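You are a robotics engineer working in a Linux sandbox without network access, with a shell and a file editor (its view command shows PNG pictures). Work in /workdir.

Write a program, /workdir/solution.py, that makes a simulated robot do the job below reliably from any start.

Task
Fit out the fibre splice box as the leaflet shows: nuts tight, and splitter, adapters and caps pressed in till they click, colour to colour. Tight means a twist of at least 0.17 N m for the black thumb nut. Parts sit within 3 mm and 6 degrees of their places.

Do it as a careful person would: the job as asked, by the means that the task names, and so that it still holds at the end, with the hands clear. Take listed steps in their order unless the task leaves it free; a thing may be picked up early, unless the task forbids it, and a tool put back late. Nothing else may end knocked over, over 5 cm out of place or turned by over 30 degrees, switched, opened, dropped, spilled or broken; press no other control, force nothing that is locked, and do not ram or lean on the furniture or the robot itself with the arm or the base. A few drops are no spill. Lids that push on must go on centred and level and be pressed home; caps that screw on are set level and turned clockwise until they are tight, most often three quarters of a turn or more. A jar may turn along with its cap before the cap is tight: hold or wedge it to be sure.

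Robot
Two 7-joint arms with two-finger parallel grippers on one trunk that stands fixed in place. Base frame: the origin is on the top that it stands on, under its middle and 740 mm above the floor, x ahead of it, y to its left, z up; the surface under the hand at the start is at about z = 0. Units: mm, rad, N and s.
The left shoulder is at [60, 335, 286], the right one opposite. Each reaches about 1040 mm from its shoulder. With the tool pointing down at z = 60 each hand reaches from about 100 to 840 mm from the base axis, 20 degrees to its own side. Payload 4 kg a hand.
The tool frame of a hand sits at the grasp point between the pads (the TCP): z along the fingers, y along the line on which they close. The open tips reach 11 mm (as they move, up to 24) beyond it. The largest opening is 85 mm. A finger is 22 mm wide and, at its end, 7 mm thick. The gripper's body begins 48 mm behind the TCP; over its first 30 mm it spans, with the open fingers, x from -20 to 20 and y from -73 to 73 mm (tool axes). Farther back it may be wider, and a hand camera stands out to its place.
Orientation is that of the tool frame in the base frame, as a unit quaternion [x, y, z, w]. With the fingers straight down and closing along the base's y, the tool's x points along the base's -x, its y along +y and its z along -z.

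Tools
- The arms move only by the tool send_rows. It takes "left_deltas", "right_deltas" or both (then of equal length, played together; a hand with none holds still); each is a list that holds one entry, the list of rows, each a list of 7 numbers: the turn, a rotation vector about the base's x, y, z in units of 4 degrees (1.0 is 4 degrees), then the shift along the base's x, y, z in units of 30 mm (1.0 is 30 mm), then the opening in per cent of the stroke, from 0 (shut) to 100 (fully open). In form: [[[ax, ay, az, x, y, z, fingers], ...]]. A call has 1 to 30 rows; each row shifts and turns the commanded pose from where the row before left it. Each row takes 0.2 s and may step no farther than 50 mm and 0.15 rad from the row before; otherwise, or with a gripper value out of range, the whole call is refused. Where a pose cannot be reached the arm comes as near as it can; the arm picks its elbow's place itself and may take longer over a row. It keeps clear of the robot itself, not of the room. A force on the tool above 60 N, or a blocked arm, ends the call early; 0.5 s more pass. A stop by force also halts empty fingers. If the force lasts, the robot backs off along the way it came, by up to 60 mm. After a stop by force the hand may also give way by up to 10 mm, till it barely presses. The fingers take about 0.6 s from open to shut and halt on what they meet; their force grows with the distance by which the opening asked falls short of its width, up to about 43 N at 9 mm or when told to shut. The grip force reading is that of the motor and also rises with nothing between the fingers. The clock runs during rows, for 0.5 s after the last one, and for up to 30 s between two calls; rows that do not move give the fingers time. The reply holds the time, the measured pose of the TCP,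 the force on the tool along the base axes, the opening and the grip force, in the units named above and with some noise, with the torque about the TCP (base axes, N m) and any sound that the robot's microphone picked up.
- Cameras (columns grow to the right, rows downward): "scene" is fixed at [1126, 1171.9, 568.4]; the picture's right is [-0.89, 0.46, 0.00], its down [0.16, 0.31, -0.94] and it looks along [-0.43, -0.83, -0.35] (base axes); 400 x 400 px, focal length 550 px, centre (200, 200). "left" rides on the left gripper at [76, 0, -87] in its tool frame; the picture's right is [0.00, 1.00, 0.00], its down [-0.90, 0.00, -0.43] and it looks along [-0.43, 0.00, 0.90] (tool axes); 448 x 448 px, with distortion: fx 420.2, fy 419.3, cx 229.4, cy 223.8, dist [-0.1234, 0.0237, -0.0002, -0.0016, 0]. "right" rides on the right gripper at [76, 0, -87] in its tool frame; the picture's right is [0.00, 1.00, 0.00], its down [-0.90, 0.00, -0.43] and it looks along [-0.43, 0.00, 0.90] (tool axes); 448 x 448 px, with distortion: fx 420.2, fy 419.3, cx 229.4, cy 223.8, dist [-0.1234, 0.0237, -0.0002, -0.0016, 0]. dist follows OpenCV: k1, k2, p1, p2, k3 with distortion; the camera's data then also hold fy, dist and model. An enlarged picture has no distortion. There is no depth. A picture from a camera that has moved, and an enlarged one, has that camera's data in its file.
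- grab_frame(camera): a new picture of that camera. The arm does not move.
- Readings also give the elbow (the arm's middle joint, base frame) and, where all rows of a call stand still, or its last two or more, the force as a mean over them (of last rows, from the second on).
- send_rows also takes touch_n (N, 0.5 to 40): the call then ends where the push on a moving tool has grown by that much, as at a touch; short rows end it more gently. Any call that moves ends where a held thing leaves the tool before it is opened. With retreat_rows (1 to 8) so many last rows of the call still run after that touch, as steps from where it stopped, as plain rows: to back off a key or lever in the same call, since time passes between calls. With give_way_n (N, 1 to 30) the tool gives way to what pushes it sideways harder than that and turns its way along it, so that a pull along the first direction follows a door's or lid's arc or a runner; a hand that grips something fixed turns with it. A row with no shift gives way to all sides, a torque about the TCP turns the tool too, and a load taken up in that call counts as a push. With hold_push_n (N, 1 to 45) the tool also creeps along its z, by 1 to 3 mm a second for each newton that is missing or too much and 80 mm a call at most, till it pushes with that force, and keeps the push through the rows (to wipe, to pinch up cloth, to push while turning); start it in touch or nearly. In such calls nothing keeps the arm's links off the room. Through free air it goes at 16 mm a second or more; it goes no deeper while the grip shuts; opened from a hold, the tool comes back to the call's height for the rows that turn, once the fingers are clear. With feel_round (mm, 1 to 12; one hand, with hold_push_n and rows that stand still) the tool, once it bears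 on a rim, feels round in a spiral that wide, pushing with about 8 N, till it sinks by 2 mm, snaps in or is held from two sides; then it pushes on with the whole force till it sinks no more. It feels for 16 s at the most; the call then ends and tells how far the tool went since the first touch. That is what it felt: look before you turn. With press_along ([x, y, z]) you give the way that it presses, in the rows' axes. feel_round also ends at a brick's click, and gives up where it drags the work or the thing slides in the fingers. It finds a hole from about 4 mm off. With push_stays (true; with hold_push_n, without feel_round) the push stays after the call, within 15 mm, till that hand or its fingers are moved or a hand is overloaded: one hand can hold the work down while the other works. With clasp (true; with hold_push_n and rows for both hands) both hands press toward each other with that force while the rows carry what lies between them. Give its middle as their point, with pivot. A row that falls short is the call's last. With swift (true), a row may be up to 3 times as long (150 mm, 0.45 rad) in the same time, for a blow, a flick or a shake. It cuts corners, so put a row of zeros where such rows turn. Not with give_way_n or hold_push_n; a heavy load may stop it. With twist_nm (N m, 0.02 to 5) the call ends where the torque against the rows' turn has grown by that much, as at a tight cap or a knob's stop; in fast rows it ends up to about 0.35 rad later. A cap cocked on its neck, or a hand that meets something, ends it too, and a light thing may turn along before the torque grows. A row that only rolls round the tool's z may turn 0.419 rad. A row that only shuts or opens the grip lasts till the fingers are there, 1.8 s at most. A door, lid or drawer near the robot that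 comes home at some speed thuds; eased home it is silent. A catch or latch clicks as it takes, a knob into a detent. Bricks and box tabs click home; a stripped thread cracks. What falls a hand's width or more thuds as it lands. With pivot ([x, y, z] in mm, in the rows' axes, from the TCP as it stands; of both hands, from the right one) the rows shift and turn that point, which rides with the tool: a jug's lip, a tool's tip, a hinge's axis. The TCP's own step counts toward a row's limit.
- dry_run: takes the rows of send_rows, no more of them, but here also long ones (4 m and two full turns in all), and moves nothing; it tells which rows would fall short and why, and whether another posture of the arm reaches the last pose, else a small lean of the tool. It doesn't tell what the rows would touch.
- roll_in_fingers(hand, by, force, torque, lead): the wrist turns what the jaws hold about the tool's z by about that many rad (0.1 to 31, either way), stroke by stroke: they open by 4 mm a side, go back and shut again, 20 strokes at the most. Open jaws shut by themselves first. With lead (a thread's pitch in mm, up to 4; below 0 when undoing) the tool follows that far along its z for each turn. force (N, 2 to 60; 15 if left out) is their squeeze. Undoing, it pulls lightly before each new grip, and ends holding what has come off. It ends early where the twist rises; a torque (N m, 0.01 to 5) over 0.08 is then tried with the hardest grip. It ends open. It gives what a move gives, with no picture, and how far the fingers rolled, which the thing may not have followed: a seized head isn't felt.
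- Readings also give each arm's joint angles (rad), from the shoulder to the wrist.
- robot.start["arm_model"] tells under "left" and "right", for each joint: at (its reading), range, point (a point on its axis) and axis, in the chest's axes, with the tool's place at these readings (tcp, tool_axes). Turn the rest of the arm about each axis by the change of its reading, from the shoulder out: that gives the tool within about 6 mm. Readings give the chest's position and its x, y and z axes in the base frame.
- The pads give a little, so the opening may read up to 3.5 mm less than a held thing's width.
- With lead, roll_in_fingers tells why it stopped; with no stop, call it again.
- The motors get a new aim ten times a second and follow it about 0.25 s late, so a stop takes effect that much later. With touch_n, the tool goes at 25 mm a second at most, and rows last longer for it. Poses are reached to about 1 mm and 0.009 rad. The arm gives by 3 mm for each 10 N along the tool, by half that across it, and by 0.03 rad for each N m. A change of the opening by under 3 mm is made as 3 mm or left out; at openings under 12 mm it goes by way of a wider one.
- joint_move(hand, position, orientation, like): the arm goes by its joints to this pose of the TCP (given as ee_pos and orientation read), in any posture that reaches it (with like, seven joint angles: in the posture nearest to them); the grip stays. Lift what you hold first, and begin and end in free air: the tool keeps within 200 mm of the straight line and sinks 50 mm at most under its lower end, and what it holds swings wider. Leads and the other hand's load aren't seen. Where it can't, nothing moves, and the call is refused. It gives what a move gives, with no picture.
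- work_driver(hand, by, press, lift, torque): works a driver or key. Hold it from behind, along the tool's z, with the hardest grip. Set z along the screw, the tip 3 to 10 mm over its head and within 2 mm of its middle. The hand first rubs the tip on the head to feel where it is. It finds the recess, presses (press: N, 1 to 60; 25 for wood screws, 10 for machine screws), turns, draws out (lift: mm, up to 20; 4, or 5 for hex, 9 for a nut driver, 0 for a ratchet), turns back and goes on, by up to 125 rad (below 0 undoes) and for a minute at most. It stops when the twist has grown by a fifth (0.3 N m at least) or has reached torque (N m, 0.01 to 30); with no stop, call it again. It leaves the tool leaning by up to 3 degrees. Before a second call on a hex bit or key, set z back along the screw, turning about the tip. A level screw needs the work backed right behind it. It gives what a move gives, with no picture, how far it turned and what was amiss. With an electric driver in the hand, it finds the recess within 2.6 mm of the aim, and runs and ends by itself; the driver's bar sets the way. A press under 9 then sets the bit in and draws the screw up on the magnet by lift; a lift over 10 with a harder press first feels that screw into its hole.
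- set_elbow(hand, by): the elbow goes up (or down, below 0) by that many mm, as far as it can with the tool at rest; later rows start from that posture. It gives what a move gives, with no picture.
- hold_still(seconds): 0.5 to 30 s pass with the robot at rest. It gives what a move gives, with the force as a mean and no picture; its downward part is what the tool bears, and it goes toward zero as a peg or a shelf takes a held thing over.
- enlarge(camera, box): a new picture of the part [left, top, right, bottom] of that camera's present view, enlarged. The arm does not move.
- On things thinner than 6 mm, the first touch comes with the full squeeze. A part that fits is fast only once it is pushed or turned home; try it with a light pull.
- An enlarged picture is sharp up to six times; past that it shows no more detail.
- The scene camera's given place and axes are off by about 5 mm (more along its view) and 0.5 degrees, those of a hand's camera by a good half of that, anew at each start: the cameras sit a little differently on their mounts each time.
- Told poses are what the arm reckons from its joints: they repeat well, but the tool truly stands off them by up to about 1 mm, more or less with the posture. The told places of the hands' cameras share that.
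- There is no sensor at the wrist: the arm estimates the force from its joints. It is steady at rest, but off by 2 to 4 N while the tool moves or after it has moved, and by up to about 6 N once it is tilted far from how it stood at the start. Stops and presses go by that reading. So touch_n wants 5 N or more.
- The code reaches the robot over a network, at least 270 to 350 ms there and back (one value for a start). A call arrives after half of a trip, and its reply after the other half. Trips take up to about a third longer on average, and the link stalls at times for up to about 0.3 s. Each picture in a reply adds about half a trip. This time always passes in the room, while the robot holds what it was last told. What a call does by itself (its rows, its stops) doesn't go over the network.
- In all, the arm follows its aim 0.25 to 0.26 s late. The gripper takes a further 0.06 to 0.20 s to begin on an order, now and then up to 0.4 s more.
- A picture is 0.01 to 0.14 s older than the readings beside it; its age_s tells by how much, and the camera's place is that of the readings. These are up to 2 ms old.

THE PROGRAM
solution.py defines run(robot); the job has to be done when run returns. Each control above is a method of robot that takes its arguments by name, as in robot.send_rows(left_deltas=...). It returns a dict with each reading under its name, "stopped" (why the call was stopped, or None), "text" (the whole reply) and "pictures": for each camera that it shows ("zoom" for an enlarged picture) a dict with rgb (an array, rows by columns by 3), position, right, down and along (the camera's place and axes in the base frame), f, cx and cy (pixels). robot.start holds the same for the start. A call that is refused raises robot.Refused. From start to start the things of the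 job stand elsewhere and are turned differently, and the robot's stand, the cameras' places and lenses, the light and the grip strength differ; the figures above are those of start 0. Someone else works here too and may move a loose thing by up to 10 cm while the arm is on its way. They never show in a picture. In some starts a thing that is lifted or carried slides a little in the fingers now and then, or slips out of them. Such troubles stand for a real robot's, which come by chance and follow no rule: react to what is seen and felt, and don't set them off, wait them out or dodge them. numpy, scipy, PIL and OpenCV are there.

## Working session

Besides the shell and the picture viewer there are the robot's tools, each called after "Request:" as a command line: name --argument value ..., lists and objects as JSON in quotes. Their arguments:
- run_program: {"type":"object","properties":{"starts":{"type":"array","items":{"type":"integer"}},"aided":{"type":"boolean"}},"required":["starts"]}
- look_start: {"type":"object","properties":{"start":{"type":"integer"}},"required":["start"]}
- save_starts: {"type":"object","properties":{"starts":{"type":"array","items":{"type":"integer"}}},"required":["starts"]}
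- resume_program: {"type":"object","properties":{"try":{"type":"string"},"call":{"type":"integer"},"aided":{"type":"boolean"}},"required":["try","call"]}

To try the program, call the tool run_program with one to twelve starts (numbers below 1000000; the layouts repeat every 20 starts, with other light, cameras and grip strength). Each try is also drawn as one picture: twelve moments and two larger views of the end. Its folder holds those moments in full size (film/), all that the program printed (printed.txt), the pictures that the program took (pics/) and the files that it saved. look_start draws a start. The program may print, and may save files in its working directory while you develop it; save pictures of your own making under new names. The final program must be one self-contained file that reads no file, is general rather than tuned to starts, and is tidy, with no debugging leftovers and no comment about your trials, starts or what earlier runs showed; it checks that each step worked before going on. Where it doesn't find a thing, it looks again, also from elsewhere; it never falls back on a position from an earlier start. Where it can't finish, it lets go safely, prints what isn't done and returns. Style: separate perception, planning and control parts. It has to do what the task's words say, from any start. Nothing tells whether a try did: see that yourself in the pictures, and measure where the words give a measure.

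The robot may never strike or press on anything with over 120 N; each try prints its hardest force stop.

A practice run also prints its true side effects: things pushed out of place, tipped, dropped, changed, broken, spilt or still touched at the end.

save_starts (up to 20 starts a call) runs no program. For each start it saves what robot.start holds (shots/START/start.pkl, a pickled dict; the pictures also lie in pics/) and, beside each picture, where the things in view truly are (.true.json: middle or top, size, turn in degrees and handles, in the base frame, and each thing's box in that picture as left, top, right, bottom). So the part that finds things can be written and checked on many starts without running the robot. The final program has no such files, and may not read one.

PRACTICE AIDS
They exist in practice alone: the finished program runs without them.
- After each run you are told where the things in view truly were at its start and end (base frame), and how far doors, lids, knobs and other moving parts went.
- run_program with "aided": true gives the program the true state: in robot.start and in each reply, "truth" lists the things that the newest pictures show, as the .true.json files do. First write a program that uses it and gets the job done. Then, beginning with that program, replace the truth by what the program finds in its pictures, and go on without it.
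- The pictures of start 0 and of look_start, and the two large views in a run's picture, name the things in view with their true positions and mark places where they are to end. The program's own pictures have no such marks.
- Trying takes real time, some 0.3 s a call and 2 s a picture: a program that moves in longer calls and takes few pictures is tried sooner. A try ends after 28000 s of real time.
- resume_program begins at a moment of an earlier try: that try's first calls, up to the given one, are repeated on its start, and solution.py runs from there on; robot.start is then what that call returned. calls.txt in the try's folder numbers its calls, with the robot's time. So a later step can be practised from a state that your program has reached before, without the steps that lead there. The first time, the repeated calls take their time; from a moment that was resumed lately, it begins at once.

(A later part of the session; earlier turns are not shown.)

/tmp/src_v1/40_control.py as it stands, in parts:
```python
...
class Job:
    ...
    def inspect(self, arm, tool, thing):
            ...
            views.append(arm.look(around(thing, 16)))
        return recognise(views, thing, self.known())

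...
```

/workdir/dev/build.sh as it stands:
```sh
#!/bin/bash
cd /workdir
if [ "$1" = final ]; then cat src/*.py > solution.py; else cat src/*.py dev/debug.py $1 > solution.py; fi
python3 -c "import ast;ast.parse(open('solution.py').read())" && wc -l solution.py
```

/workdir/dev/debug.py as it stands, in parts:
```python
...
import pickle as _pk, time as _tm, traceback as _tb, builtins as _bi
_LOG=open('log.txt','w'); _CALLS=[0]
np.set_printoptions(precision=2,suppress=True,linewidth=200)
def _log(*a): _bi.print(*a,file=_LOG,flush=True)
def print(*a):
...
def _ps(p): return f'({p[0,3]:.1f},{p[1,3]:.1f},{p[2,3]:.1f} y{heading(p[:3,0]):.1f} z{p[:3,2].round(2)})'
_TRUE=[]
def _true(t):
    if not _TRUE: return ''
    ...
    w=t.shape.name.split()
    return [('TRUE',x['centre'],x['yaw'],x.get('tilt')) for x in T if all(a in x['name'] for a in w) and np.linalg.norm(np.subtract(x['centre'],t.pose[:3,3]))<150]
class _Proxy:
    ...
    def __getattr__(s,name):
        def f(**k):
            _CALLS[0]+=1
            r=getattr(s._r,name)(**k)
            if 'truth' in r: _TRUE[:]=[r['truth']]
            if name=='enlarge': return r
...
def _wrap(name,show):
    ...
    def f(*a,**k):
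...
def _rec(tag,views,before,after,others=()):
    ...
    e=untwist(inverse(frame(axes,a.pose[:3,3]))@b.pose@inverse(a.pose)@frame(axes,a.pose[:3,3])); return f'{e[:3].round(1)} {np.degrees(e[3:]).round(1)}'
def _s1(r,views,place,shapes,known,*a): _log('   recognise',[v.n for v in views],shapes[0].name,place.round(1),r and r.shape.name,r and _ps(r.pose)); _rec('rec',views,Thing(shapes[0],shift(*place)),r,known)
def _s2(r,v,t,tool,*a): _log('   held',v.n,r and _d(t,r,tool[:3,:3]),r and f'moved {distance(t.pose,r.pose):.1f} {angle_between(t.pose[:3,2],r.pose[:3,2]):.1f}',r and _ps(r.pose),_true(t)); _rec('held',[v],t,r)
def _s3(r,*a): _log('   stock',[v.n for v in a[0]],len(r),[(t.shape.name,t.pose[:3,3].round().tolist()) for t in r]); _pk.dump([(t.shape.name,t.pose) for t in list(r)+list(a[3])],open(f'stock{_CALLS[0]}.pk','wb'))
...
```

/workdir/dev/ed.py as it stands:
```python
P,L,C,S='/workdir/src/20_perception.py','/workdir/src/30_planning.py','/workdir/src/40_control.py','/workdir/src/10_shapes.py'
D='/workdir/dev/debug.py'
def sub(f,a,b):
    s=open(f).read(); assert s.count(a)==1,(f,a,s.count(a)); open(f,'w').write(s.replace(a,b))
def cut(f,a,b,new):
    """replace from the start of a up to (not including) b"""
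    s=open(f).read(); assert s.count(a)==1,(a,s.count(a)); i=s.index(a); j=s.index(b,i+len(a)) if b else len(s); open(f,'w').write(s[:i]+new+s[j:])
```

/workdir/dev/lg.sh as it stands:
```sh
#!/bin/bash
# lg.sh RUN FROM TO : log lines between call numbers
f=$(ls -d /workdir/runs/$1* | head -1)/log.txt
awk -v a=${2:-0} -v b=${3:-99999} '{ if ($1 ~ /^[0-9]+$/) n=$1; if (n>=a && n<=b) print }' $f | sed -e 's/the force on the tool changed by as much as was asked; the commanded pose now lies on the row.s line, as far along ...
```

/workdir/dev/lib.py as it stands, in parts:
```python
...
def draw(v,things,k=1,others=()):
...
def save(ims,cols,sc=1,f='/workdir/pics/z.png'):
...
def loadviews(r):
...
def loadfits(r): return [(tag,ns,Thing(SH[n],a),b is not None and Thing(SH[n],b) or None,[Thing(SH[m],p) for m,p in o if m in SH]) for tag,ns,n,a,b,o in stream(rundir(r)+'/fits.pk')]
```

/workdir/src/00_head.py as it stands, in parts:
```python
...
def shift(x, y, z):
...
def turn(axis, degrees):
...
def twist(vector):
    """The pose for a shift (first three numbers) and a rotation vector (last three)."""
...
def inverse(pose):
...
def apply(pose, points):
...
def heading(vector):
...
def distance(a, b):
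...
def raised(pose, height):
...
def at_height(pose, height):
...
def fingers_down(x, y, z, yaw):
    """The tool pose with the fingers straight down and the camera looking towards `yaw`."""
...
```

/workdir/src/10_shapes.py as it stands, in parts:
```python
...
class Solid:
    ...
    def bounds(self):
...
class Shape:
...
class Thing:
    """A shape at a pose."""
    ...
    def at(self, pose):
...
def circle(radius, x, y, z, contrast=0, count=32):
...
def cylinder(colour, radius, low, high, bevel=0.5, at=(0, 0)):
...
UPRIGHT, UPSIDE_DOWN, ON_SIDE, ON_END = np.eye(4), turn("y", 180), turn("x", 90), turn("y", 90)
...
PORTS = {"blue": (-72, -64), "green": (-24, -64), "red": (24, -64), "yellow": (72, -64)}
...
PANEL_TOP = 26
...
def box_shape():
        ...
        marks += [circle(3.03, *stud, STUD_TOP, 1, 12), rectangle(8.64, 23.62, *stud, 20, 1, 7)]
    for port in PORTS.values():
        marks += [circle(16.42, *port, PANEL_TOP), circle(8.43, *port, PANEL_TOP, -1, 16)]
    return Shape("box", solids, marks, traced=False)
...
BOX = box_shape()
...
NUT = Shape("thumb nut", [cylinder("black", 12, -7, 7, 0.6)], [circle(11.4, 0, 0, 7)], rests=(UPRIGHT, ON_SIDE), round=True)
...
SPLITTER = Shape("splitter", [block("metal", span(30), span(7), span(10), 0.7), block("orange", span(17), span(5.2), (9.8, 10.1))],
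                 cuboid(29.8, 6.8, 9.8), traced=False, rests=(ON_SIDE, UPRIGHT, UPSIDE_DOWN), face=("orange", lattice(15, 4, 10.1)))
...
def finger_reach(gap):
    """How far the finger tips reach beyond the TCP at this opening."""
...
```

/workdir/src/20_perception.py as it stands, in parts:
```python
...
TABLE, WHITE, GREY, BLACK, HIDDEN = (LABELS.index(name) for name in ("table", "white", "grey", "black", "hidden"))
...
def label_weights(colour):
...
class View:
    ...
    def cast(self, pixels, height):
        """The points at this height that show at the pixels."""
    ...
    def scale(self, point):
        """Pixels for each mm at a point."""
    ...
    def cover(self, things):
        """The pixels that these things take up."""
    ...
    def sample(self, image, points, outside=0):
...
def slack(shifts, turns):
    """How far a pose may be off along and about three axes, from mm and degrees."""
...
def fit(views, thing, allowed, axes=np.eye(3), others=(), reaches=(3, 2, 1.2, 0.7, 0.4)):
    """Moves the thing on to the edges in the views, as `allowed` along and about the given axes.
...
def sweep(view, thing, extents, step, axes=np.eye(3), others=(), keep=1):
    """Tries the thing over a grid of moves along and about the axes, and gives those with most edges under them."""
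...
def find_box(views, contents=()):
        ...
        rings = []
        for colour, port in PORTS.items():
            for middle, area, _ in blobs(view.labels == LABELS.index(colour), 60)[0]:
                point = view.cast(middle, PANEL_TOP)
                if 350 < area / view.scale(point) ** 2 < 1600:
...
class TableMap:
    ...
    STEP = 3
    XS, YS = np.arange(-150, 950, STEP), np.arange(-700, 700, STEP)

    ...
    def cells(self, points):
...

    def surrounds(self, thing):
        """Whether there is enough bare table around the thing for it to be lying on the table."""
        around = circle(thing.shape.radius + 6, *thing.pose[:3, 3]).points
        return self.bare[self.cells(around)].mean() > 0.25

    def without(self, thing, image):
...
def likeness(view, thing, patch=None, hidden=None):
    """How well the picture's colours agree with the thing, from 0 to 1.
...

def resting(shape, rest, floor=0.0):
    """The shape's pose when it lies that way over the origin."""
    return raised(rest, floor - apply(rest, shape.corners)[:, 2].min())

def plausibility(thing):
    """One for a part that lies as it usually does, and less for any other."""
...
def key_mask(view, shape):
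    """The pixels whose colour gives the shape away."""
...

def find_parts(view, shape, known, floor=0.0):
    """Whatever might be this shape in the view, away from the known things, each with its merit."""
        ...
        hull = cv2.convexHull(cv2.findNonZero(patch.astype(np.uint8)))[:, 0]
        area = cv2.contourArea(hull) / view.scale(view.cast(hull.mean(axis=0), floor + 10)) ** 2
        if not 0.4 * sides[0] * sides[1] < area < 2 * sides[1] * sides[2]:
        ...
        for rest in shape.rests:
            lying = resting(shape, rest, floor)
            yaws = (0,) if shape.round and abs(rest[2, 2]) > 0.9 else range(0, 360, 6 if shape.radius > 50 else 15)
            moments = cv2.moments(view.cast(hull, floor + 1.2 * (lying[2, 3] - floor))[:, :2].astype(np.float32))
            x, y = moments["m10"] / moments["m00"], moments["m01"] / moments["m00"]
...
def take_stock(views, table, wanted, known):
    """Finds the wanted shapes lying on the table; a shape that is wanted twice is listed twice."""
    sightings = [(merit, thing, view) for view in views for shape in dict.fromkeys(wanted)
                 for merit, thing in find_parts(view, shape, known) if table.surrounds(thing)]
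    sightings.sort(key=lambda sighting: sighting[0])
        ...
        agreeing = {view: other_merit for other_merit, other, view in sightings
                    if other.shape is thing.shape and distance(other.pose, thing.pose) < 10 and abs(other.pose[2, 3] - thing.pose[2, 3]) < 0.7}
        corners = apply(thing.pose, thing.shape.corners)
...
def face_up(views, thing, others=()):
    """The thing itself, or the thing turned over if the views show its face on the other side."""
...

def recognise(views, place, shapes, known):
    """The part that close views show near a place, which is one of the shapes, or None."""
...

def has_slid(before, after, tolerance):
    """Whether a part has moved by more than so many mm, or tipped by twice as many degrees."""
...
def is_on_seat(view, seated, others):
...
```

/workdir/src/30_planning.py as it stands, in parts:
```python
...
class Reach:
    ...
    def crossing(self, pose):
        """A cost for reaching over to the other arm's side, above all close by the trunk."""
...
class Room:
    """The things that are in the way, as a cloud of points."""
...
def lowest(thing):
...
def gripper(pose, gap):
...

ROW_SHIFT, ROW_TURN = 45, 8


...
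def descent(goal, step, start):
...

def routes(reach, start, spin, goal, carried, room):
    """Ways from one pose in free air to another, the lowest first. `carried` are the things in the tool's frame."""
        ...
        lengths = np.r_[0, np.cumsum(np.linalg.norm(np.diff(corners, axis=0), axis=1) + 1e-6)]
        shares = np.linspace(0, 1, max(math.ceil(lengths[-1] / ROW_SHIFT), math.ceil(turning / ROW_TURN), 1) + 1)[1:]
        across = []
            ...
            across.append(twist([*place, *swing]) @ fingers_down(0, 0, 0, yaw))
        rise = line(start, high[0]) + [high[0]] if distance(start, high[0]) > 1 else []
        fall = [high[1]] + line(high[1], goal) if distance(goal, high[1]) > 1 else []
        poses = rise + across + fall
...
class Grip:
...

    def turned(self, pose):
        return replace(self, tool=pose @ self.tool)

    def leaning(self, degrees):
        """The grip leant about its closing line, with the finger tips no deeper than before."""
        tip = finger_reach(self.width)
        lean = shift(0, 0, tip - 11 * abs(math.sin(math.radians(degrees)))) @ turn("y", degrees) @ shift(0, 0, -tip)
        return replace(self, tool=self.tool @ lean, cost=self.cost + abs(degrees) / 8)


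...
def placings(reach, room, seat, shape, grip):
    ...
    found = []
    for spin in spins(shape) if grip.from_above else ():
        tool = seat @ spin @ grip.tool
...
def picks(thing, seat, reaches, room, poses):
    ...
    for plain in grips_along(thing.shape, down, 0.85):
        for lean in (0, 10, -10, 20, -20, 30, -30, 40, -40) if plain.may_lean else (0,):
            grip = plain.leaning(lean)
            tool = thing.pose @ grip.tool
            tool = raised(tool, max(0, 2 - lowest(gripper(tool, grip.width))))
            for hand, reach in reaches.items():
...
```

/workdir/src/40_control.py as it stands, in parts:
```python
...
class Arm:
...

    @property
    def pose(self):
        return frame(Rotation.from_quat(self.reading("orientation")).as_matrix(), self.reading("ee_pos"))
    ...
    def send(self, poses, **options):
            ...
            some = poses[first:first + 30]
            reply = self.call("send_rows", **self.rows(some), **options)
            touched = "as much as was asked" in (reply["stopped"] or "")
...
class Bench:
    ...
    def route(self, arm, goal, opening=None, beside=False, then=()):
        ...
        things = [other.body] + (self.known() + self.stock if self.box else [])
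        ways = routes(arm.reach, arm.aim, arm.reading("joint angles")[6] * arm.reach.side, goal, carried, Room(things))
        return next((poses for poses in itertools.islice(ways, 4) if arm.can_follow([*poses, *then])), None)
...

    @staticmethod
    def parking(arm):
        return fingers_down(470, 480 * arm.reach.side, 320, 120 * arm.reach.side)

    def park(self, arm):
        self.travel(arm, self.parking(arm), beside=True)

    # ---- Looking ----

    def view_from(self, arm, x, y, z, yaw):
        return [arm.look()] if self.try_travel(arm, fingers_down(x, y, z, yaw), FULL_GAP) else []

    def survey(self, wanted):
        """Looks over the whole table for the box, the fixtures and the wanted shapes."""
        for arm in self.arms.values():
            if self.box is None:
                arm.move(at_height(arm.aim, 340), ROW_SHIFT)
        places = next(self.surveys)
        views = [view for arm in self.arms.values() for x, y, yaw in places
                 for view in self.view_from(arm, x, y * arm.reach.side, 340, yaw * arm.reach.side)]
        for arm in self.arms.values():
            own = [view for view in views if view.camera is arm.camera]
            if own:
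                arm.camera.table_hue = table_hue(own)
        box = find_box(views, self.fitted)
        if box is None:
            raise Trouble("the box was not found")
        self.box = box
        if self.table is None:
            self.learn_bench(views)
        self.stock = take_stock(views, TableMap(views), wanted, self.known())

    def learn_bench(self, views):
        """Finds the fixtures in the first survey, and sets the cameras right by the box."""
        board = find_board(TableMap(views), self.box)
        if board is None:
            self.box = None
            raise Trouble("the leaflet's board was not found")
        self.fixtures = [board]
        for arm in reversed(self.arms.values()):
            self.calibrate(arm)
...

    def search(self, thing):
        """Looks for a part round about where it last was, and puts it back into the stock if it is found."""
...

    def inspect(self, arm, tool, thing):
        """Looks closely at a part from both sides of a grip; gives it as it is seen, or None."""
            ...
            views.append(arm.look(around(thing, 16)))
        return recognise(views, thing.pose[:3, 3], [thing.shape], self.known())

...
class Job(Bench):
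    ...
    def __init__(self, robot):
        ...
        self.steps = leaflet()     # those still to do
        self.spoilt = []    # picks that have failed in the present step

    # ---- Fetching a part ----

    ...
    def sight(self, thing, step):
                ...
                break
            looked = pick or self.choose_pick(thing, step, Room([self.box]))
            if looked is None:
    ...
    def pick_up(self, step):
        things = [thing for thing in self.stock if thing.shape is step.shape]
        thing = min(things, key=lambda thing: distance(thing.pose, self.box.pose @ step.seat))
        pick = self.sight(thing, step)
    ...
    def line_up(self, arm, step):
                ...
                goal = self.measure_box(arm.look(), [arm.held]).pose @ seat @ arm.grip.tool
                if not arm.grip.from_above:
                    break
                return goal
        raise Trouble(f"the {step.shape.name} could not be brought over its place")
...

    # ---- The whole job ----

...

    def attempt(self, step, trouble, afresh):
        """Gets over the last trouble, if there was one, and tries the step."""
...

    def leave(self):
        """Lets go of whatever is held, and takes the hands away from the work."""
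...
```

View /workdir/pics/z.png

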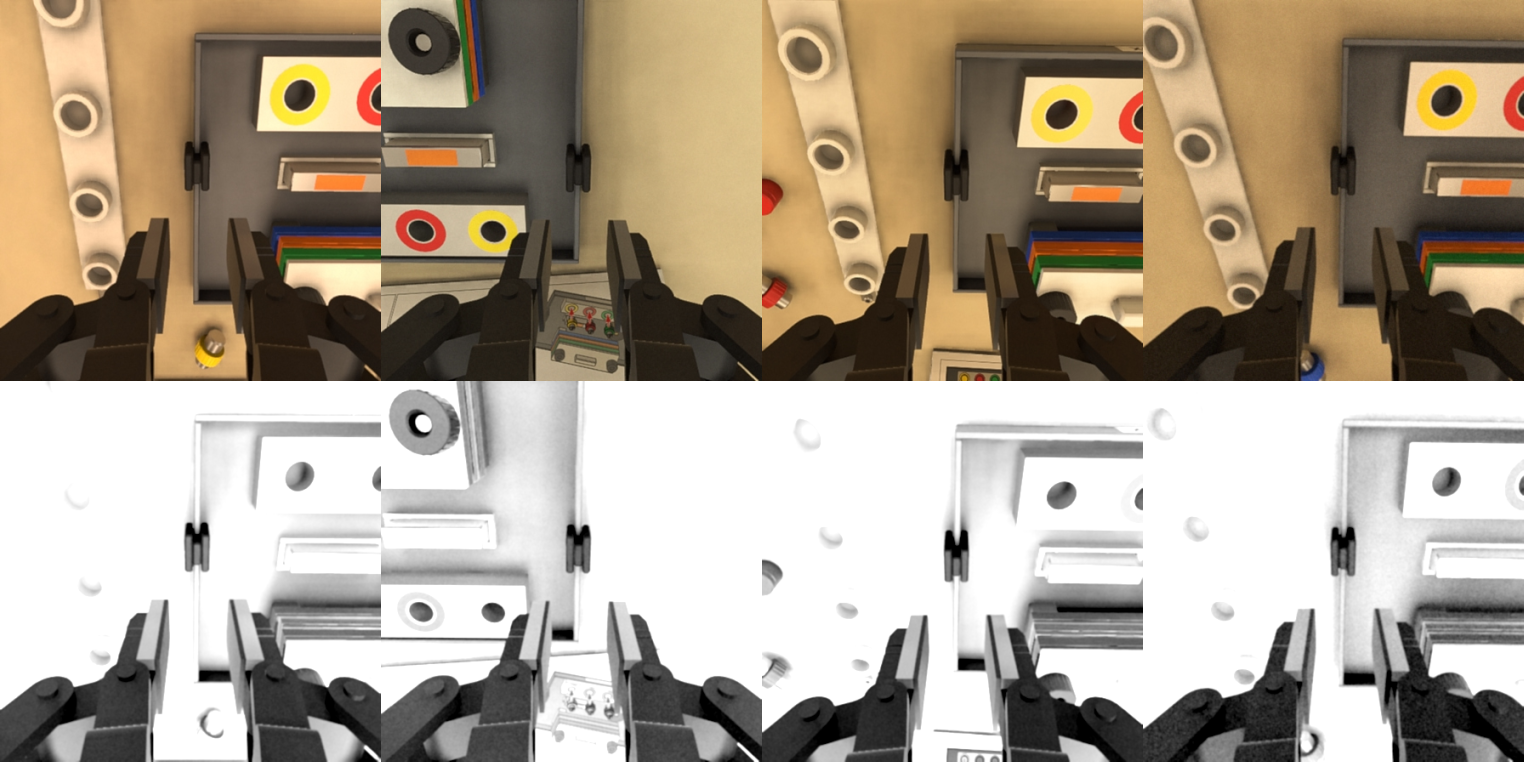

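```bash
cd /workdir/dev && cp -r ../src /workdir/dev/src_020 && cat > e.py <<'E'
from ed import *
# ---- shapes
sub(S,'''    for port in PORTS.values():
        marks +=''','''    for colour, port in PORTS.items():
        solids += [cylinder(paint, radius, PANEL_TOP - 1, PANEL_TOP, 0.1, port) for paint, radius in ((colour, 16.4), ("black", 8.4))]
        marks +=''')
# ---- perception
sub(P,'''    def surrounds(self, thing):
        """Whether there is enough bare table around the thing for it to be lying on the table."""
        around = circle(thing.shape.radius + 6, *thing.pose[:3, 3]).points
        return self.bare[self.cells(around)].mean() > 0.25
''','''    def bears(self, thing):
        """Whether the thing is over the table, with enough bare table around it to be lying there."""
        around = circle(thing.shape.radius + 6, *thing.pose[:3, 3]).points
        return thing.pose[0, 3] > self.XS[0] and self.top[self.cells(thing.pose[:3, 3])] and self.bare[self.cells(around)].mean() > 0.25
''')
sub(P,"if table.surrounds(thing)]","if table.bears(thing)]")
sub(P,"np.arange(-150, 950, STEP)","np.arange(-51, 950, STEP)")
sub(P,"distance(other.pose, thing.pose) < 10 and","distance(other.pose, thing.pose) < 14 and")
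sub(P,'''def resting(shape, rest, floor=0.0):
    """The shape's pose when it lies that way over the origin."""
    return raised(rest, floor - apply(rest, shape.corners)[:, 2].min())''','''def resting(shape, rest):
    """The shape's pose when it lies that way on the table, over the origin."""
    return raised(rest, -apply(rest, shape.corners)[:, 2].min())


def yaws_of(shape, rest, step):
    return (0,) if shape.round and abs(rest[2, 2]) > 0.9 else range(0, 360, step)''')
sub(P,"def find_parts(view, shape, known, floor=0.0):","def find_parts(view, shape, known):")
sub(P,"view.cast(hull.mean(axis=0), floor + 10)","view.cast(hull.mean(axis=0), 10)")
sub(P,'''            lying = resting(shape, rest, floor)
            yaws = (0,) if shape.round and abs(rest[2, 2]) > 0.9 else range(0, 360, 6 if shape.radius > 50 else 15)
            moments = cv2.moments(view.cast(hull, floor + 1.2 * (lying[2, 3] - floor))[:, :2].astype(np.float32))''','''            lying, yaws = resting(shape, rest), yaws_of(shape, rest, 6 if shape.radius > 50 else 15)
            moments = cv2.moments(view.cast(hull, 1.2 * lying[2, 3])[:, :2].astype(np.float32))''')
cut(P,"def recognise(","def has_slid(",'''def end_for_end(thing):
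    """The thing, and for an adapter also the thing reversed, which looks much the same."""
    return [thing, thing.at(thing.pose @ UPSIDE_DOWN)] if thing.shape.kind == "adapter" else [thing]


def recognise(views, expected, known):
    """The part as close views show it, about where it is expected, or None. It may have fallen on to something."""
    shape, place = expected.shape, expected.pose[:3, 3]
    sightings = [pair for view in views for pair in find_parts(view, shape, known)
                 if np.linalg.norm(pair[1].pose[:2, 3] - place[:2]) < 12 + 0.4 * shape.radius]
    best, best_merit = None, 0.45
    for _, sighting in sorted(sightings, key=lambda pair: -pair[0])[:4]:
        for guess in end_for_end(face_up(views, sighting)):
            thing, support = fit(views, guess, slack((10, 10, 0.7), (0.3, 0.3, 20)), others=known, reaches=(2, 1.2, 0.7, 0.4, 0.25))
            merit = np.mean([likeness(view, thing, key_mask(view, shape) & (view.cover(known) == 0)) for view in views])
            merit *= (0.5 + 0.5 * support) * plausibility(thing)
            if merit > best_merit:
                best, best_merit = face_up(views, thing), merit
    return best if best_merit > 0.7 or len(views) < 2 else find_fallen(views, shape, known, place, 20, best)


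# ---- Finding a part that has fallen, in whatever pose ----

class Leftover(View):
    """A view in which the known things are blanked out, so that only what lies on them or among them is left."""
    labels = None

    def __init__(self, view, known):
        labels, (brightness, _) = view.labels.copy(), view.tones
        floor, above = np.zeros(labels.shape, bool), np.zeros(labels.shape, bool)
        for thing in known:
            for solid in thing.shape.solids:
                area = cv2.dilate(view.cover([Thing(Shape("", [solid]), thing.pose)]), np.ones((3, 3))) > 0
                if solid is BOX.solids[0]:
                    floor = area
                else:
                    above |= area
                    labels[area & (label_weights(solid.colour)[view.labels] > 0)] = HIDDEN
        floor &= ~above & np.isin(labels, (TABLE, WHITE, GREY, BLACK))
        if floor.any():
            contrast = brightness[floor] - np.median(brightness[floor])
            labels[floor] = np.select([contrast < -0.22, contrast > 0.3], [BLACK, WHITE], TABLE)
        vars(self).update(vars(view), labels=labels)


def likely_places(views, masks, shape, place, reach):
    """Up to three points about a place at which all the masks show a patch of the shape's size."""
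    steps = np.arange(-reach, reach + 1, 4)
    points = np.stack(np.meshgrid(place[0] + steps, place[1] + steps, np.arange(6, 90, 4)), axis=-1).reshape(-1, 3)
    votes, size = 0, 0.4 * min(shape.radius, 50)
    for view, mask in zip(views, masks):
        middle, surround = (cv2.GaussianBlur(mask.astype(np.float32), (0, 0), k * size * view.scale(place)) for k in (1, 3))
        votes = votes + view.sample(middle - surround, points) / len(views)
    for _ in range(3):
        if votes.max() > 0.06:
            best = points[votes.argmax()]
            votes[np.linalg.norm(points[:, :2] - best[:2], axis=1) < 1.5 * shape.radius] = 0
            yield best


def climb(merit, thing, allowed, count):
    """Betters a thing's pose by ever smaller random steps."""
    best, steps = merit(thing), np.random.default_rng(0).normal(size=(count, 6)) * np.geomspace(1, 0.15, count)[:, None]
    for step in steps * allowed:
        pivot = shift(*thing.pose[:3, 3])
        moved = thing.at(pivot @ twist(step) @ inverse(pivot) @ thing.pose)
        if (value := merit(moved)) > best:
            thing, best = moved, value
    return thing


def find_fallen(views, shape, known, place, reach, rival=None):
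    """The part within reach of a place, from views that look at it from different sides, or else the rival guess."""
    views = [Leftover(view, known) for view in views]
    masks = [key_mask(view, shape) for view in views]

    def agreement(thing):
        return np.mean([likeness(view, thing, mask) for view, mask in zip(views, masks)])

    size, found = 0.2 * min(shape.radius, 40), []
    for point in likely_places(views, masks, shape, place, reach):
        guesses = []
        for rest in shape.rests:
            turned = [Thing(shape, shift(*point) @ turn("z", yaw) @ rest) for yaw in yaws_of(shape, rest, 15)]
            guesses.append(climb(agreement, max(turned, key=agreement), slack([size] * 3, (0, 0, 12)), 100))
        for level in (option for guess in guesses if agreement(guess) > 0.35 for option in end_for_end(face_up(views, guess))):
            leaning = climb(agreement, level, slack([0.6 * size] * 3, [12] * 3), 200)
            found += [(0.04, *fit(views, level, slack([3] * 3, (0.3, 0.3, 20)), others=known)),
                      (0.0, *fit(views, leaning, slack([3] * 3, [10] * 3), others=known))]
    if rival:
        found.append((0.08, *fit(views, rival, slack([0.1] * 3, [0.1] * 3), others=known, reaches=(0.4,))))
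    merits = [bonus + agreement(thing) * (0.5 + 0.5 * support) for bonus, thing, support in found]
    return face_up(views, found[np.argmax(merits)][1]) if found and max(merits) > 0.45 else None


# ---- Checking a part in the fingers or on its seat ----

def fit_held(view, thing, tool):
    """The held part as the hand's own camera shows it, or None. One view cannot tell its depth along the fingers."""
    axes = tool[:3, :3]
    guess = sweep(view, thing, slack((6, 2.5, 0), (0, 0, 1.5)), 0.5, axes)[0]
    found, support = fit([view], guess, slack((1.5, 1, 0.4), (0.4, 2, 1)), axes, reaches=(1, 0.7, 0.4, 0.25))
    return face_up([view], found) if support > 0.35 else None


''')
# ---- planning
cut(L,'''    @property
    def from_above(self):''','''    def turned(self, pose):''','''    def lets_in(self, shape):
        """Whether the fingers point the way that the part goes into the box. A nut has to be on their very axis."""
        if shape is NUT:
            return self.tool[2, 2] < -0.999 and math.hypot(*self.tool[:2, 3]) < 1.8
        return self.tool[2, 2] < -0.97

''')
sub(L,"if grip.from_above else ()","if grip.lets_in(shape) else ()")
sub(L,'''    def leaning(self, degrees):
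        """The grip leant about its closing line, with the finger tips no deeper than before."""
        tip = finger_reach(self.width)
        lean = shift(0, 0, tip - 11 * abs(math.sin(math.radians(degrees)))) @ turn("y", degrees) @ shift(0, 0, -tip)
        return replace(self, tool=self.tool @ lean, cost=self.cost + abs(degrees) / 8)
''','''    def variants(self):
        """The grip leant about its closing line, with the finger tips no deeper than before, or set off along the pads."""
        tip = finger_reach(self.width)
        for degrees in (0, 10, -10, 20, -20, 30, -30, 40, -40) if self.may_lean else (0,):
            lean = shift(0, 0, tip - 11 * abs(math.sin(math.radians(degrees)))) @ turn("y", degrees) @ shift(0, 0, -tip)
            yield replace(self, tool=self.tool @ lean, cost=self.cost + abs(degrees) / 8)
        for aside in (4, -4):
            yield replace(self, tool=self.tool @ shift(aside, 0, 0), cost=self.cost + 4)
''')
sub(L,'''        for lean in (0, 10, -10, 20, -20, 30, -30, 40, -40) if plain.may_lean else (0,):
            grip = plain.leaning(lean)
            tool = thing.pose @ grip.tool
            tool = raised(tool, max(0, 2 - lowest(gripper(tool, grip.width))))''','''        for grip in plain.variants():
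            tool = thing.pose @ grip.tool
            tool = raised(tool, max(0, max(lowest(thing), 0) + 2 - lowest(gripper(tool, grip.width))))''')
sub(L,"def routes(reach, start, spin, goal, carried, room):","def routes(reach, start, spin, goal, carried, room, pace):")
sub(L,"math.ceil(lengths[-1] / ROW_SHIFT), math.ceil(turning / ROW_TURN), 1)","math.ceil(lengths[-1] / pace), math.ceil(turning / ROW_TURN), 1)")
sub(L,"rise = line(start, high[0]) + [high[0]]","rise = line(start, high[0], pace) + [high[0]]")
sub(L,"fall = [high[1]] + line(high[1], goal) if","fall = [high[1]] + line(high[1], goal, pace) if")
sub(L,"ROW_SHIFT, ROW_TURN = 45, 8","ROW_SHIFT, ROW_TURN = 45, 8\nCARRYING_SHIFT = 14     # a part is carried gently")
# ---- control
sub(C,"goal, carried, Room(things))","goal, carried, Room(things),\n                      CARRYING_SHIFT if arm.shape else ROW_SHIFT)")
cut(C,"    def search(self, thing):","    def inspect(",'''    def search(self, shape, place):
        """Looks for a part round about a place, and puts it back into the stock; tells whether it was found."""
        x, y = place[:2] * min(1, 650 / math.hypot(*place[:2]))
        arm, views = self.arms["left" if y > 0 else "right"], []
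        for yaw in (60, 140, 220, 100, 20, 180):
            if len(views) < 3:
                views += self.view_from(arm, max(x, 300), y, 240, yaw * arm.reach.side)
        others = self.known() + self.stock
        found = take_stock(views, self.table, [shape], others) or [find_fallen(views, shape, others, np.r_[place[:2], 20], 160)]
        self.stock += filter(None, found)
        return any(found)

''')
sub(C,"return recognise(views, thing.pose[:3, 3], [thing.shape], self.known())","return recognise(views, thing, self.known())")
sub(C,"self.choose_pick(thing, step, Room([self.box]))","self.choose_pick(thing, step, Room(self.fixtures))")
sub(C,'''                if not arm.grip.from_above:
                    break
                return goal''','''                if arm.grip.lets_in(arm.shape):
                    return goal
                break''')
cut(C,'''    @staticmethod
    def screw_down(''','''    # ---- The whole job ----''','''    @staticmethod
    def roll(arm, goal, angle, torque):
        """Turns the nut whose seat the tool would be on at `goal`; gives how far it went and whether it got tight."""
        reply = arm.call("roll_in_fingers", hand=arm.hand, by=angle, force=30, torque=torque, lead=THREAD)
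        arm.aim, arm.opening = arm.pose, max(arm.gap, 36)
        if "nothing" in reply["text"]:
            raise Lost(Thing(NUT, arm.pose), "left the fingers")
        arm.move(at_height(arm.aim, goal[2, 3] + 2.5))
        return reply["fingers rolled"], "twist" in reply["text"]

    def screw_down(self, arm, goal, step):
        """Turns the nut on its stud until it is tight; tells whether it ran down the whole thread."""
        arm.shape, arm.grip, turned = None, None, 0
        for _ in range(5):
            angle, tight = self.roll(arm, goal, 15, TWISTS[0])
            turned += angle
            if tight:
                self.roll(arm, goal, 0.5, TWISTS[1])
                return turned * THREAD / math.tau > step.tight - 1
        raise Trouble("the thumb nut does not get tight")

    def has_snapped(self):
        return any(arm.snapped for arm in self.arms.values())

    def press_on_top(self, arm, step):
        """Touches a part's top with the shut fingers and pushes it home if need be; tells whether it is home."""
        top = max(solid.bounds[1][2] for solid in step.shape.solids if solid.bounds[0][1] < 0 < solid.bounds[1][1])
        goal = fingers_down(*apply(self.box.pose @ step.seat, (0, 0, top + finger_reach(0))), heading(-arm.aim[:3, 0]))
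        arm.move(raised(goal, step.entry + 25))
        arm.set_opening(0)
        met = arm.feel(descent(goal, step, step.entry + 25)) and arm.pose[2, 3] - goal[2, 3] < step.inside + 1
        if met and step.fixing == "press":
            arm.press(goal[2, 3] - 3)
        home = met and abs(arm.pose[2, 3] - goal[2, 3]) < 2
        arm.move(raised(goal, step.entry + 25))
        return home

    def sees_in_place(self, arm, step, heights=(0,)):
        """Whether the hand's camera shows the part on its seat, or at one of these heights above it."""
        arm.withdraw(max(LOOK_HEIGHT, step.seat[2, 3] + 105))
        view = arm.look()
        box = self.measure_box(view, [Thing(step.shape, self.box.pose @ step.seat)])
        others = [box] + [item.at(box.pose @ item.pose) for item in self.fitted]
        return any(is_on_seat(view, Thing(step.shape, raised(box.pose @ step.seat, height)), others) for height in heights)

    def finish(self, arm, goal, step):
        """Fixes and lets go of a part that is in its place, and makes sure of it by ear, eye or touch."""
        if step.fixing == "screw":
            fast = self.screw_down(arm, goal, step)
        else:
            fast = self.has_snapped() or step.fixing != "press"
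        if arm.shape:
            arm.let_go()
        if not (fast and self.sees_in_place(arm, step)) and not self.press_on_top(arm, step):
            raise Lost(Thing(step.shape, self.box.pose @ step.seat), "is not on its seat")

    def put(self, arm, step):
        self.begun = True
        for _ in range(2):
            goal = self.line_up(arm, step)
            if self.insert(arm, goal, step):
                return self.finish(arm, goal, step)
            arm.move(at_height(arm.aim, LOOK_HEIGHT))
        raise Trouble(f"the {step.shape.name} does not go in")

    def take_up(self, step):
        """Finishes with a part that has been left in its place; tells whether there was one."""
        grip, seat = GRIPS[step.shape.kind][0], self.box.pose @ step.seat
        for arm in sorted(self.arms.values(), key=lambda arm: arm.reach.crossing(seat)):
            for _, tool in itertools.islice(placings(arm.reach, self.room(), seat, step.shape, grip), 3):
                if self.try_travel(arm, at_height(tool, LOOK_HEIGHT), grip.width + 12, then=[tool]):
                    if not self.sees_in_place(arm, step, np.arange(0, step.tight + 3, 3)):
                        return False
                    goal = self.box.pose @ inverse(seat @ inverse(step.seat)) @ tool
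                    if step.fixing == "screw":
                        arm.move(raised(goal, step.entry + 15))
                        arm.feel(line(arm.aim, raised(goal, 3), 4.5))
                    self.finish(arm, goal, step)
                    return True
        return False

''')
cut(C,"    def attempt(self, step, trouble, afresh):","    def leave(self):",'''    def has_in_stock(self, step):
        return any(thing.shape is step.shape for thing in self.stock)

    def attempt(self, step, trouble, afresh):
        """Gets over the last trouble, if there was one, and tries the step."""
        lost = getattr(trouble, "thing", None)
        if trouble:
            self.stock = [thing for thing in self.stock if thing is not lost]
            self.recover()
        if afresh or self.table is None or (lost and lost.shape is BOX):
            self.survey([step.shape for step in self.steps])
        if self.begun and self.take_up(step):
            return
        self.begun = False
        if lost and lost.shape is not BOX and not self.has_all(lost.shape):
            self.search(lost.shape, lost.pose[:3, 3])
        if not self.has_all(step.shape) and not afresh and trouble:
            self.survey([step.shape for step in self.steps])
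        if not self.has_all(step.shape):
            self.search(step.shape, self.box.pose[:3, 3])
        if not self.has_in_stock(step):
            raise Trouble(f"the {step.shape.name} was not found")
        self.put(self.fetch(step), step)

    def work(self):
        """Does the steps in their order, and gives up when one of them has failed too often."""
        trouble, failures = None, 0
        while self.steps and failures < PATIENCE:
            try:
                self.attempt(self.steps[0], trouble, afresh=failures % 3 == 2)
            except Trouble as error:
                print(f"Trying again: {error}.")
                trouble, failures = error, failures + 1
            else:
                step = self.steps.pop(0)
                self.fitted.append(Thing(step.shape, step.seat))
                self.spoilt, self.begun, trouble, failures = [], False, None, 0
                for arm in self.arms.values():
                    arm.snapped = False

''')
sub(C,'''    def has_in_stock(self, step):
        return any(thing.shape is step.shape for thing in self.stock)
''','''    def in_stock(self, shape):
        return [thing for thing in self.stock if thing.shape is shape]

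    def has_all(self, shape):
        return len(self.in_stock(shape)) >= sum(step.shape is shape for step in self.steps)
''')
sub(C,"if not self.has_in_stock(step):","if not self.in_stock(step.shape):")
sub(C,'''        things = [thing for thing in self.stock if thing.shape is step.shape]
        thing = min(things, key=''','''        thing = min(self.in_stock(step.shape), key=''')
sub(C,'''        self.spoilt = []    # picks that have failed in the present step
''','''        self.spoilt = []    # picks that have failed in the present step
        self.begun = False  # whether the present step's part may have been left in its place
''')
E
python3 e.py && cd .. && dev/build.sh && sed -n '/def attempt/,/def work/p' src/40_control.py
```

```text
1962 solution.py
    def attempt(self, step, trouble, afresh):
        """Gets over the last trouble, if there was one, and tries the step."""
        lost = getattr(trouble, "thing", None)
        if trouble:
            self.stock = [thing for thing in self.stock if thing is not lost]
            self.recover()
        if afresh or self.table is None or (lost and lost.shape is BOX):
            self.survey([step.shape for step in self.steps])
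        if self.begun and self.take_up(step):
            return
        self.begun = False
        if lost and lost.shape is not BOX and not self.has_all(lost.shape):
            self.search(lost.shape, lost.pose[:3, 3])
        if not self.has_all(step.shape) and not afresh and trouble:
            self.survey([step.shape for step in self.steps])
        if not self.has_all(step.shape):
            self.search(step.shape, self.box.pose[:3, 3])
        if not self.in_stock(step.shape):
            raise Trouble(f"the {step.shape.name} was not found")
        self.put(self.fetch(step), step)

    def work(self):
```

```bash
cd /workdir/dev && cat > e.py <<'E'
from ed import *
sub(C,'''            fast = self.has_snapped() or step.fixing != "press"''','''            fast = arm.shape and (self.has_snapped() or step.fixing != "press")''')
sub(C,"home = met and abs(arm.pose[2, 3] - goal[2, 3]) < 2\n","home = met and abs(arm.pose[2, 3] - goal[2, 3]) < (3.5 if step.fixing == \"lay\" else 2)\n")
sub(D,"            _CALLS[0]+=1\n","            _CALLS[0]+=1\n            if _CALLS[0]>_CAP[0] or _tm.time()-_T0>5000: raise RuntimeError('dev cap')\n")
sub(D,"_LOG=open('log.txt','w'); _CALLS=[0]","_LOG=open('log.txt','w'); _CALLS=[0]; _CAP=[2000]; _T0=_tm.time()")
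cut(D,"def _s1(","def _s2(",'''def _s1(r,views,t,known,*a): _log('   recognise',[v.n for v in views],t.shape.name,t.pose[:3,3].round(1),r and _ps(r.pose),_true(t)); _rec('rec',views,t,r,known)
def _s4(r,views,shape,known,place,reach,rival=None):
    t=Thing(shape,shift(*place)); _log('   fallen',[v.n for v in views],shape.name,place.round(),reach,rival and _ps(rival.pose),'->',r and _ps(r.pose),_true(t,400)); _rec(f'fallen{reach}',views,t,r,known)
_wrap('find_fallen',_s4)
''')
sub(D,"def _true(t):","def _true(t,far=150):")
sub(D,"t.pose[:3,3]))<150]","t.pose[:3,3]))<far]")
E
python3 e.py && cat > t9.py <<'E'
from lib import *
for r in sys.argv[1:]:
    V=loadviews(r); F=loadfits(r); out=[]
    for tag,ns,a,b,o in F:
        if tag=='held':
            v=V[ns[0]]; c=fit_held(v,a,v.gripper.pose)
            if (b is None)!=(c is None) or (b and distance(b.pose,c.pose)>0.7):
                out.append((ns[0],a.shape.name,b and round(distance(a.pose,b.pose),1),c and round(distance(a.pose,c.pose),1)))
    print(r,sum(f[0]=='held' for f in F),out,flush=True)
E
(python3 t9.py 020_start{40,44,49,50,53} > /tmp/a.txt & python3 t9.py 020_start{54,56,57,58,59} > /tmp/b.txt; wait; cat /tmp/a.txt /tmp/b.txt)
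```

```text
020_start40 46 []
020_start44 47 []
020_start49 46 [(275, 'splitter', 0.9, 0.6)]
020_start50 47 []
020_start53 46 [(288, 'splitter', 0.4, 1.2)]
020_start54 46 []
020_start56 24 [(134, 'green cassette', 1.3, 0.9), (365, 'grommet', 2.1, 5.3)]
020_start57 50 [(288, 'splitter', 0.6, 5.9)]
020_start58 54 []
020_start59 27 []
```

```bash
cd /workdir/dev && cat > e.py <<'E'
from ed import *
cut(P,"    guess = sweep(view, thing, slack((6, 2.5, 0)","    return face_up([view], found)",'''    guesses = [sweep(view, thing, slack((reach, 2.5, 0), (0, 0, 1.5)), 0.5, axes)[0] for reach in (3, 7)]
    near, far = (fit([view], guess, slack((1.5, 1, 0.4), (0.4, 2, 1)), axes, reaches=(1, 0.7, 0.4, 0.25)) for guess in guesses)
    found, support = far if far[1] > near[1] + 0.1 else near
''')
E
python3 e.py; (python3 t9.py 020_start{49,53,57} > /tmp/a.txt & python3 t9.py 020_start{56,58,59} 019_start{28,35,36} > /tmp/b.txt; wait; cat /tmp/a.txt /tmp/b.txt)
cat > x_drop.py <<'E'

# ---- dev only: drop parts on purpose to practise the recovery ----
import random as _rd
_CAP[0]=2600
_R=_rd.Random(); _STATE=dict(n=0,job=None,step=None)
_glide=Arm.glide
def _glide2(self,poses):
    job=_STATE['job']
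    if self.shape and len(poses)>=8 and _STATE['step'] is not job.steps[0] and not job.other(self).shape:
        p={'cassette':0.12,'cover':0.25}.get(self.shape.kind,0.4)
        if _R.random()<p:
            _STATE['step']=job.steps[0]
            over=[k for k,q in enumerate(poses[:-3]) if (np.abs(apply(inverse(job.box.pose),q[:3,3])[:2])<(135,100)).all()]
            k=_R.choice(over) if over and _R.random()<0.65 else _R.randrange(2,len(poses)-3)
            a=max(0,k-12)
            if a: self.send(poses[:a])
            rows=self.rows(poses[a:k+4]); 
            for row in rows[self.hand+'_deltas'][0][k-a:]: row[6]=min(100,100*(self.grip.width+12)/FULL_GAP)
            at=poses[k+1]@inverse(self.grip.tool)
            _log('## DROP',self.shape.name,_ps(at),'speed',round(distance(poses[k+1],poses[k])*5),'box',apply(inverse(job.box.pose),at[:3,3]).round())
            self.call('send_rows',**rows); self.aim=poses[k+3]; self.send([self.aim]*3)
    _glide(self,poses)
Arm.glide=_glide2
PATIENCE=4
_work=Job.work
def _work2(self):
    _STATE['job']=self; _R.seed(int(self.arms['left'].lens['rgb'].sum()))
    while self.steps:
        _work(self)
        if self.steps:
            s=self.steps.pop(0); print('SKIP',s.shape.name); self.begun=False; self.spoilt=[]
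            if s.shape.kind in('cassette','cover') or self.table is None: break
            if s.shape.kind=='adapter': self.steps=[t for t in self.steps if t.shape.name!=s.shape.name.replace('adapter','cap')]
            try: self.recover()
            except Trouble: break
Job.work=_work2
E
cd .. && dev/build.sh dev/x_drop.py
```

```text
020_start49 46 [(275, 'splitter', 0.9, 0.6)]
020_start53 46 [(288, 'splitter', 0.4, 1.2)]
020_start57 50 [(288, 'splitter', 0.6, 6.5), (296, 'splitter', 1.9, 7.0)]
020_start56 24 [(134, 'green cassette', 1.3, 0.9), (365, 'grommet', 2.1, 5.3)]
020_start58 54 []
020_start59 27 []
019_start28 48 []
019_start35 48 []
019_start36 20 []
2003 solution.py
```

```bash
cd /workdir/dev && W=200 ./lg.sh 020_start57 280 305 | grep -v "  err"; cat > t10.py <<'E'
from lib import *
r='020_start57'; V=loadviews(r); F=loadfits(r); ims=[]
for tag,ns,a,b,o in F:
    if tag=='held' and ns[0] in (288,296):
        v=V[ns[0]]; c=fit_held(v,a,v.gripper.pose); ims+=[draw(v,[b]),draw(v,[c])]
save(ims,4,0.9)
E
python3 t10.py
```

```text
280 765s l 1  [590.6, 280.2, 26.3] F [-0.9, -0.2, 1.4] gap 20.0 41.0
     fit fit_held 281 [ 0.   0.1 -0.2] [-0.1  0.1  0. ] support 0.50 
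   held 281 [-3.1 -0.1  0.2] [-0.1  0.  -0.9] moved 3.1 0.9 (589.0,282.5,5.9 y118.8 z[ 0.88  0.48 -0.  ]) []
282 767s l 4  [590.6, 279.8, 81.7] F [0.6, -0.4, -2.2] gap 20.0 40.3
284 774s l 30  [554.1, 291.6, 117.3] F [-0.2, 0.2, 1.8] gap 20.0 40.6
285 777s l 8  [547.2, 294.5, 124.0] F [0.0, -1.2, 2.2] gap 20.0 40.9
287 784s r 27  [550.1, 217.9, 172.2] F [-2.6, -2.4, 1.7] gap 85.2 0.1
     fit fit_held 288 [ 0.2 -0.1 -0.1] [-0.  -0.5  0. ] support 0.64 
   held 288 [-0.2  0.6  0.1] [-0.  -0.3  1.2] moved 0.6 1.2 (550.3,280.5,109.1 y-0.6 z[-0.02 -0.7   0.71]) []
     fit hand_over 289 [ 0.3  1.5 -0.2] [ 1.2  0.4 -0.2] support 0.68 like 0.20
291 792s r 27  [470.1, -479.6, 320.1] F [-0.3, -0.3, 0.7] gap 85.2 0.0
293 798s l 25  [554.0, 294.2, 124.6] F [-0.6, 1.8, 1.5] gap 20.0 40.2
295 805s r 27  [550.3, 218.4, 172.3] F [-1.0, -1.6, 2.8] gap 85.2 0.1
     fit fit_held 296 [-0.   0.  -0.2] [-0.1  0.8 -1.4] support 0.56 
   held 296 [ 1.5 -1.1  0.1] [-0.  -1.6 -0.5] moved 1.9 0.5 (552.4,280.0,109.9 y-1.0 z[ 0.01 -0.71  0.71]) []
     fit hand_over 297 [ 0.5  0.2 -0.2] [-0.3 -0.2  0.1] support 0.33 like 0.08
299 813s r 27  [469.9, -479.5, 319.7] F [-0.6, -0.1, 1.3] gap 85.2 0.0
301 818s l 19  [551.4, 279.0, 84.0] F [-1.3, 1.7, 0.0] gap 20.0 40.7
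302 820s l 3  [549.1, 278.8, 47.5] F [-1.5, 0.5, -0.2] gap 20.0 40.5
303 823s l 11 {'touch_n': 6} [550.3, 278.7, 27.0] F [0.2, 0.2, 1.7] gap 20.0 40.6
304 824s l 1  [550.1, 278.5, 24.8] F [0.3, 0.5, -0.1] gap 31.5 0.1
```

View /workdir/pics/z.png

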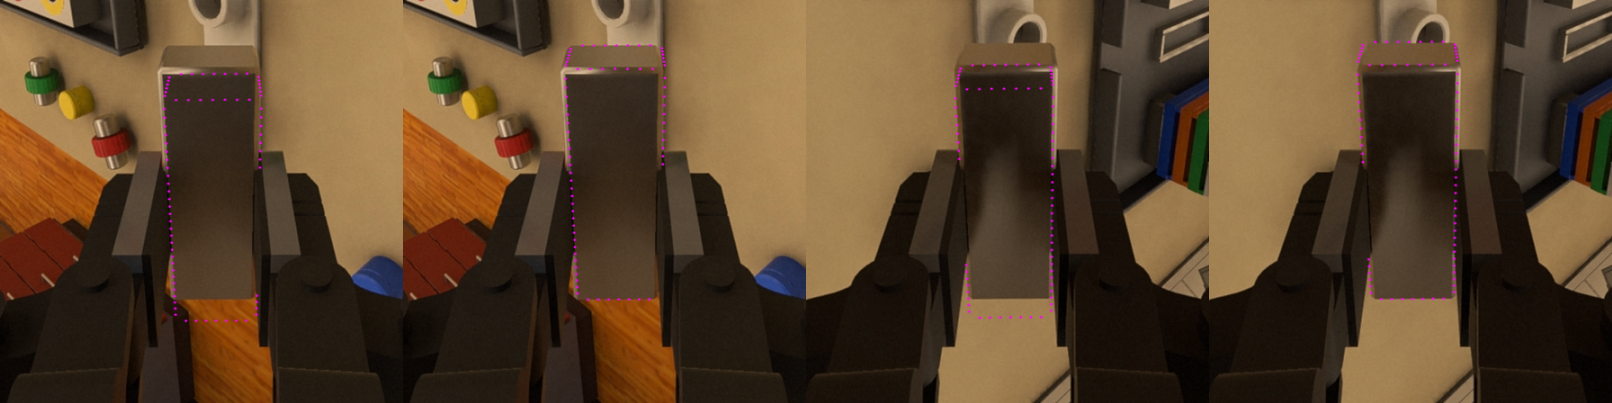

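```bash
cd /workdir/dev && W=200 ./lg.sh 020_start57 268 279 | grep recog; cat > t10.py <<'E'
from lib import *
r='020_start57'; V=loadviews(r); F=loadfits(r); ims=[]
for tag,ns,a,b,o in F:
    if a.shape is SPLITTER and ns[0]<283:
        for n in ns:
            v=V[n]; ims+=[draw(v,[a])] if tag=='held' else []
            ims+=[draw(v,[b])]
        if tag=='held':
            ax=v.gripper.pose[:3,:3]
            for dx in range(-8,9,2):
                g=a.at(shift(*ax[:,0]*dx)@a.pose); t,s=fit([v], g, slack((1.5, 1, 0.4), (0.4, 2, 1)), ax, reaches=(1, 0.7, 0.4, 0.25)); print(dx,(t.pose-a.pose)[:3,3]@ax,round(s,2))
save(ims,4,0.9)
E
python3 t10.py
```

```text
   recognise [271, 274] splitter [591.8 276.1   7. ] splitter (590.4,279.8,6.2 y117.8 z[ 0.88  0.47 -0.  ])
-8 [-8.32  0.31  0.38] 0.47
-6 [-6.99  0.31  0.41] 0.51
-4 [-3.16  0.19  0.29] 0.51
-2 [-3.29  0.23  0.41] 0.51
0 [-1.21  0.12  0.13] 0.45
2 [3.09 0.1  0.28] 0.63
4 [3.69 0.12 0.04] 0.66
6 [ 4.25  0.17 -0.15] 0.68
8 [8.68 0.09 0.38] 0.45
```

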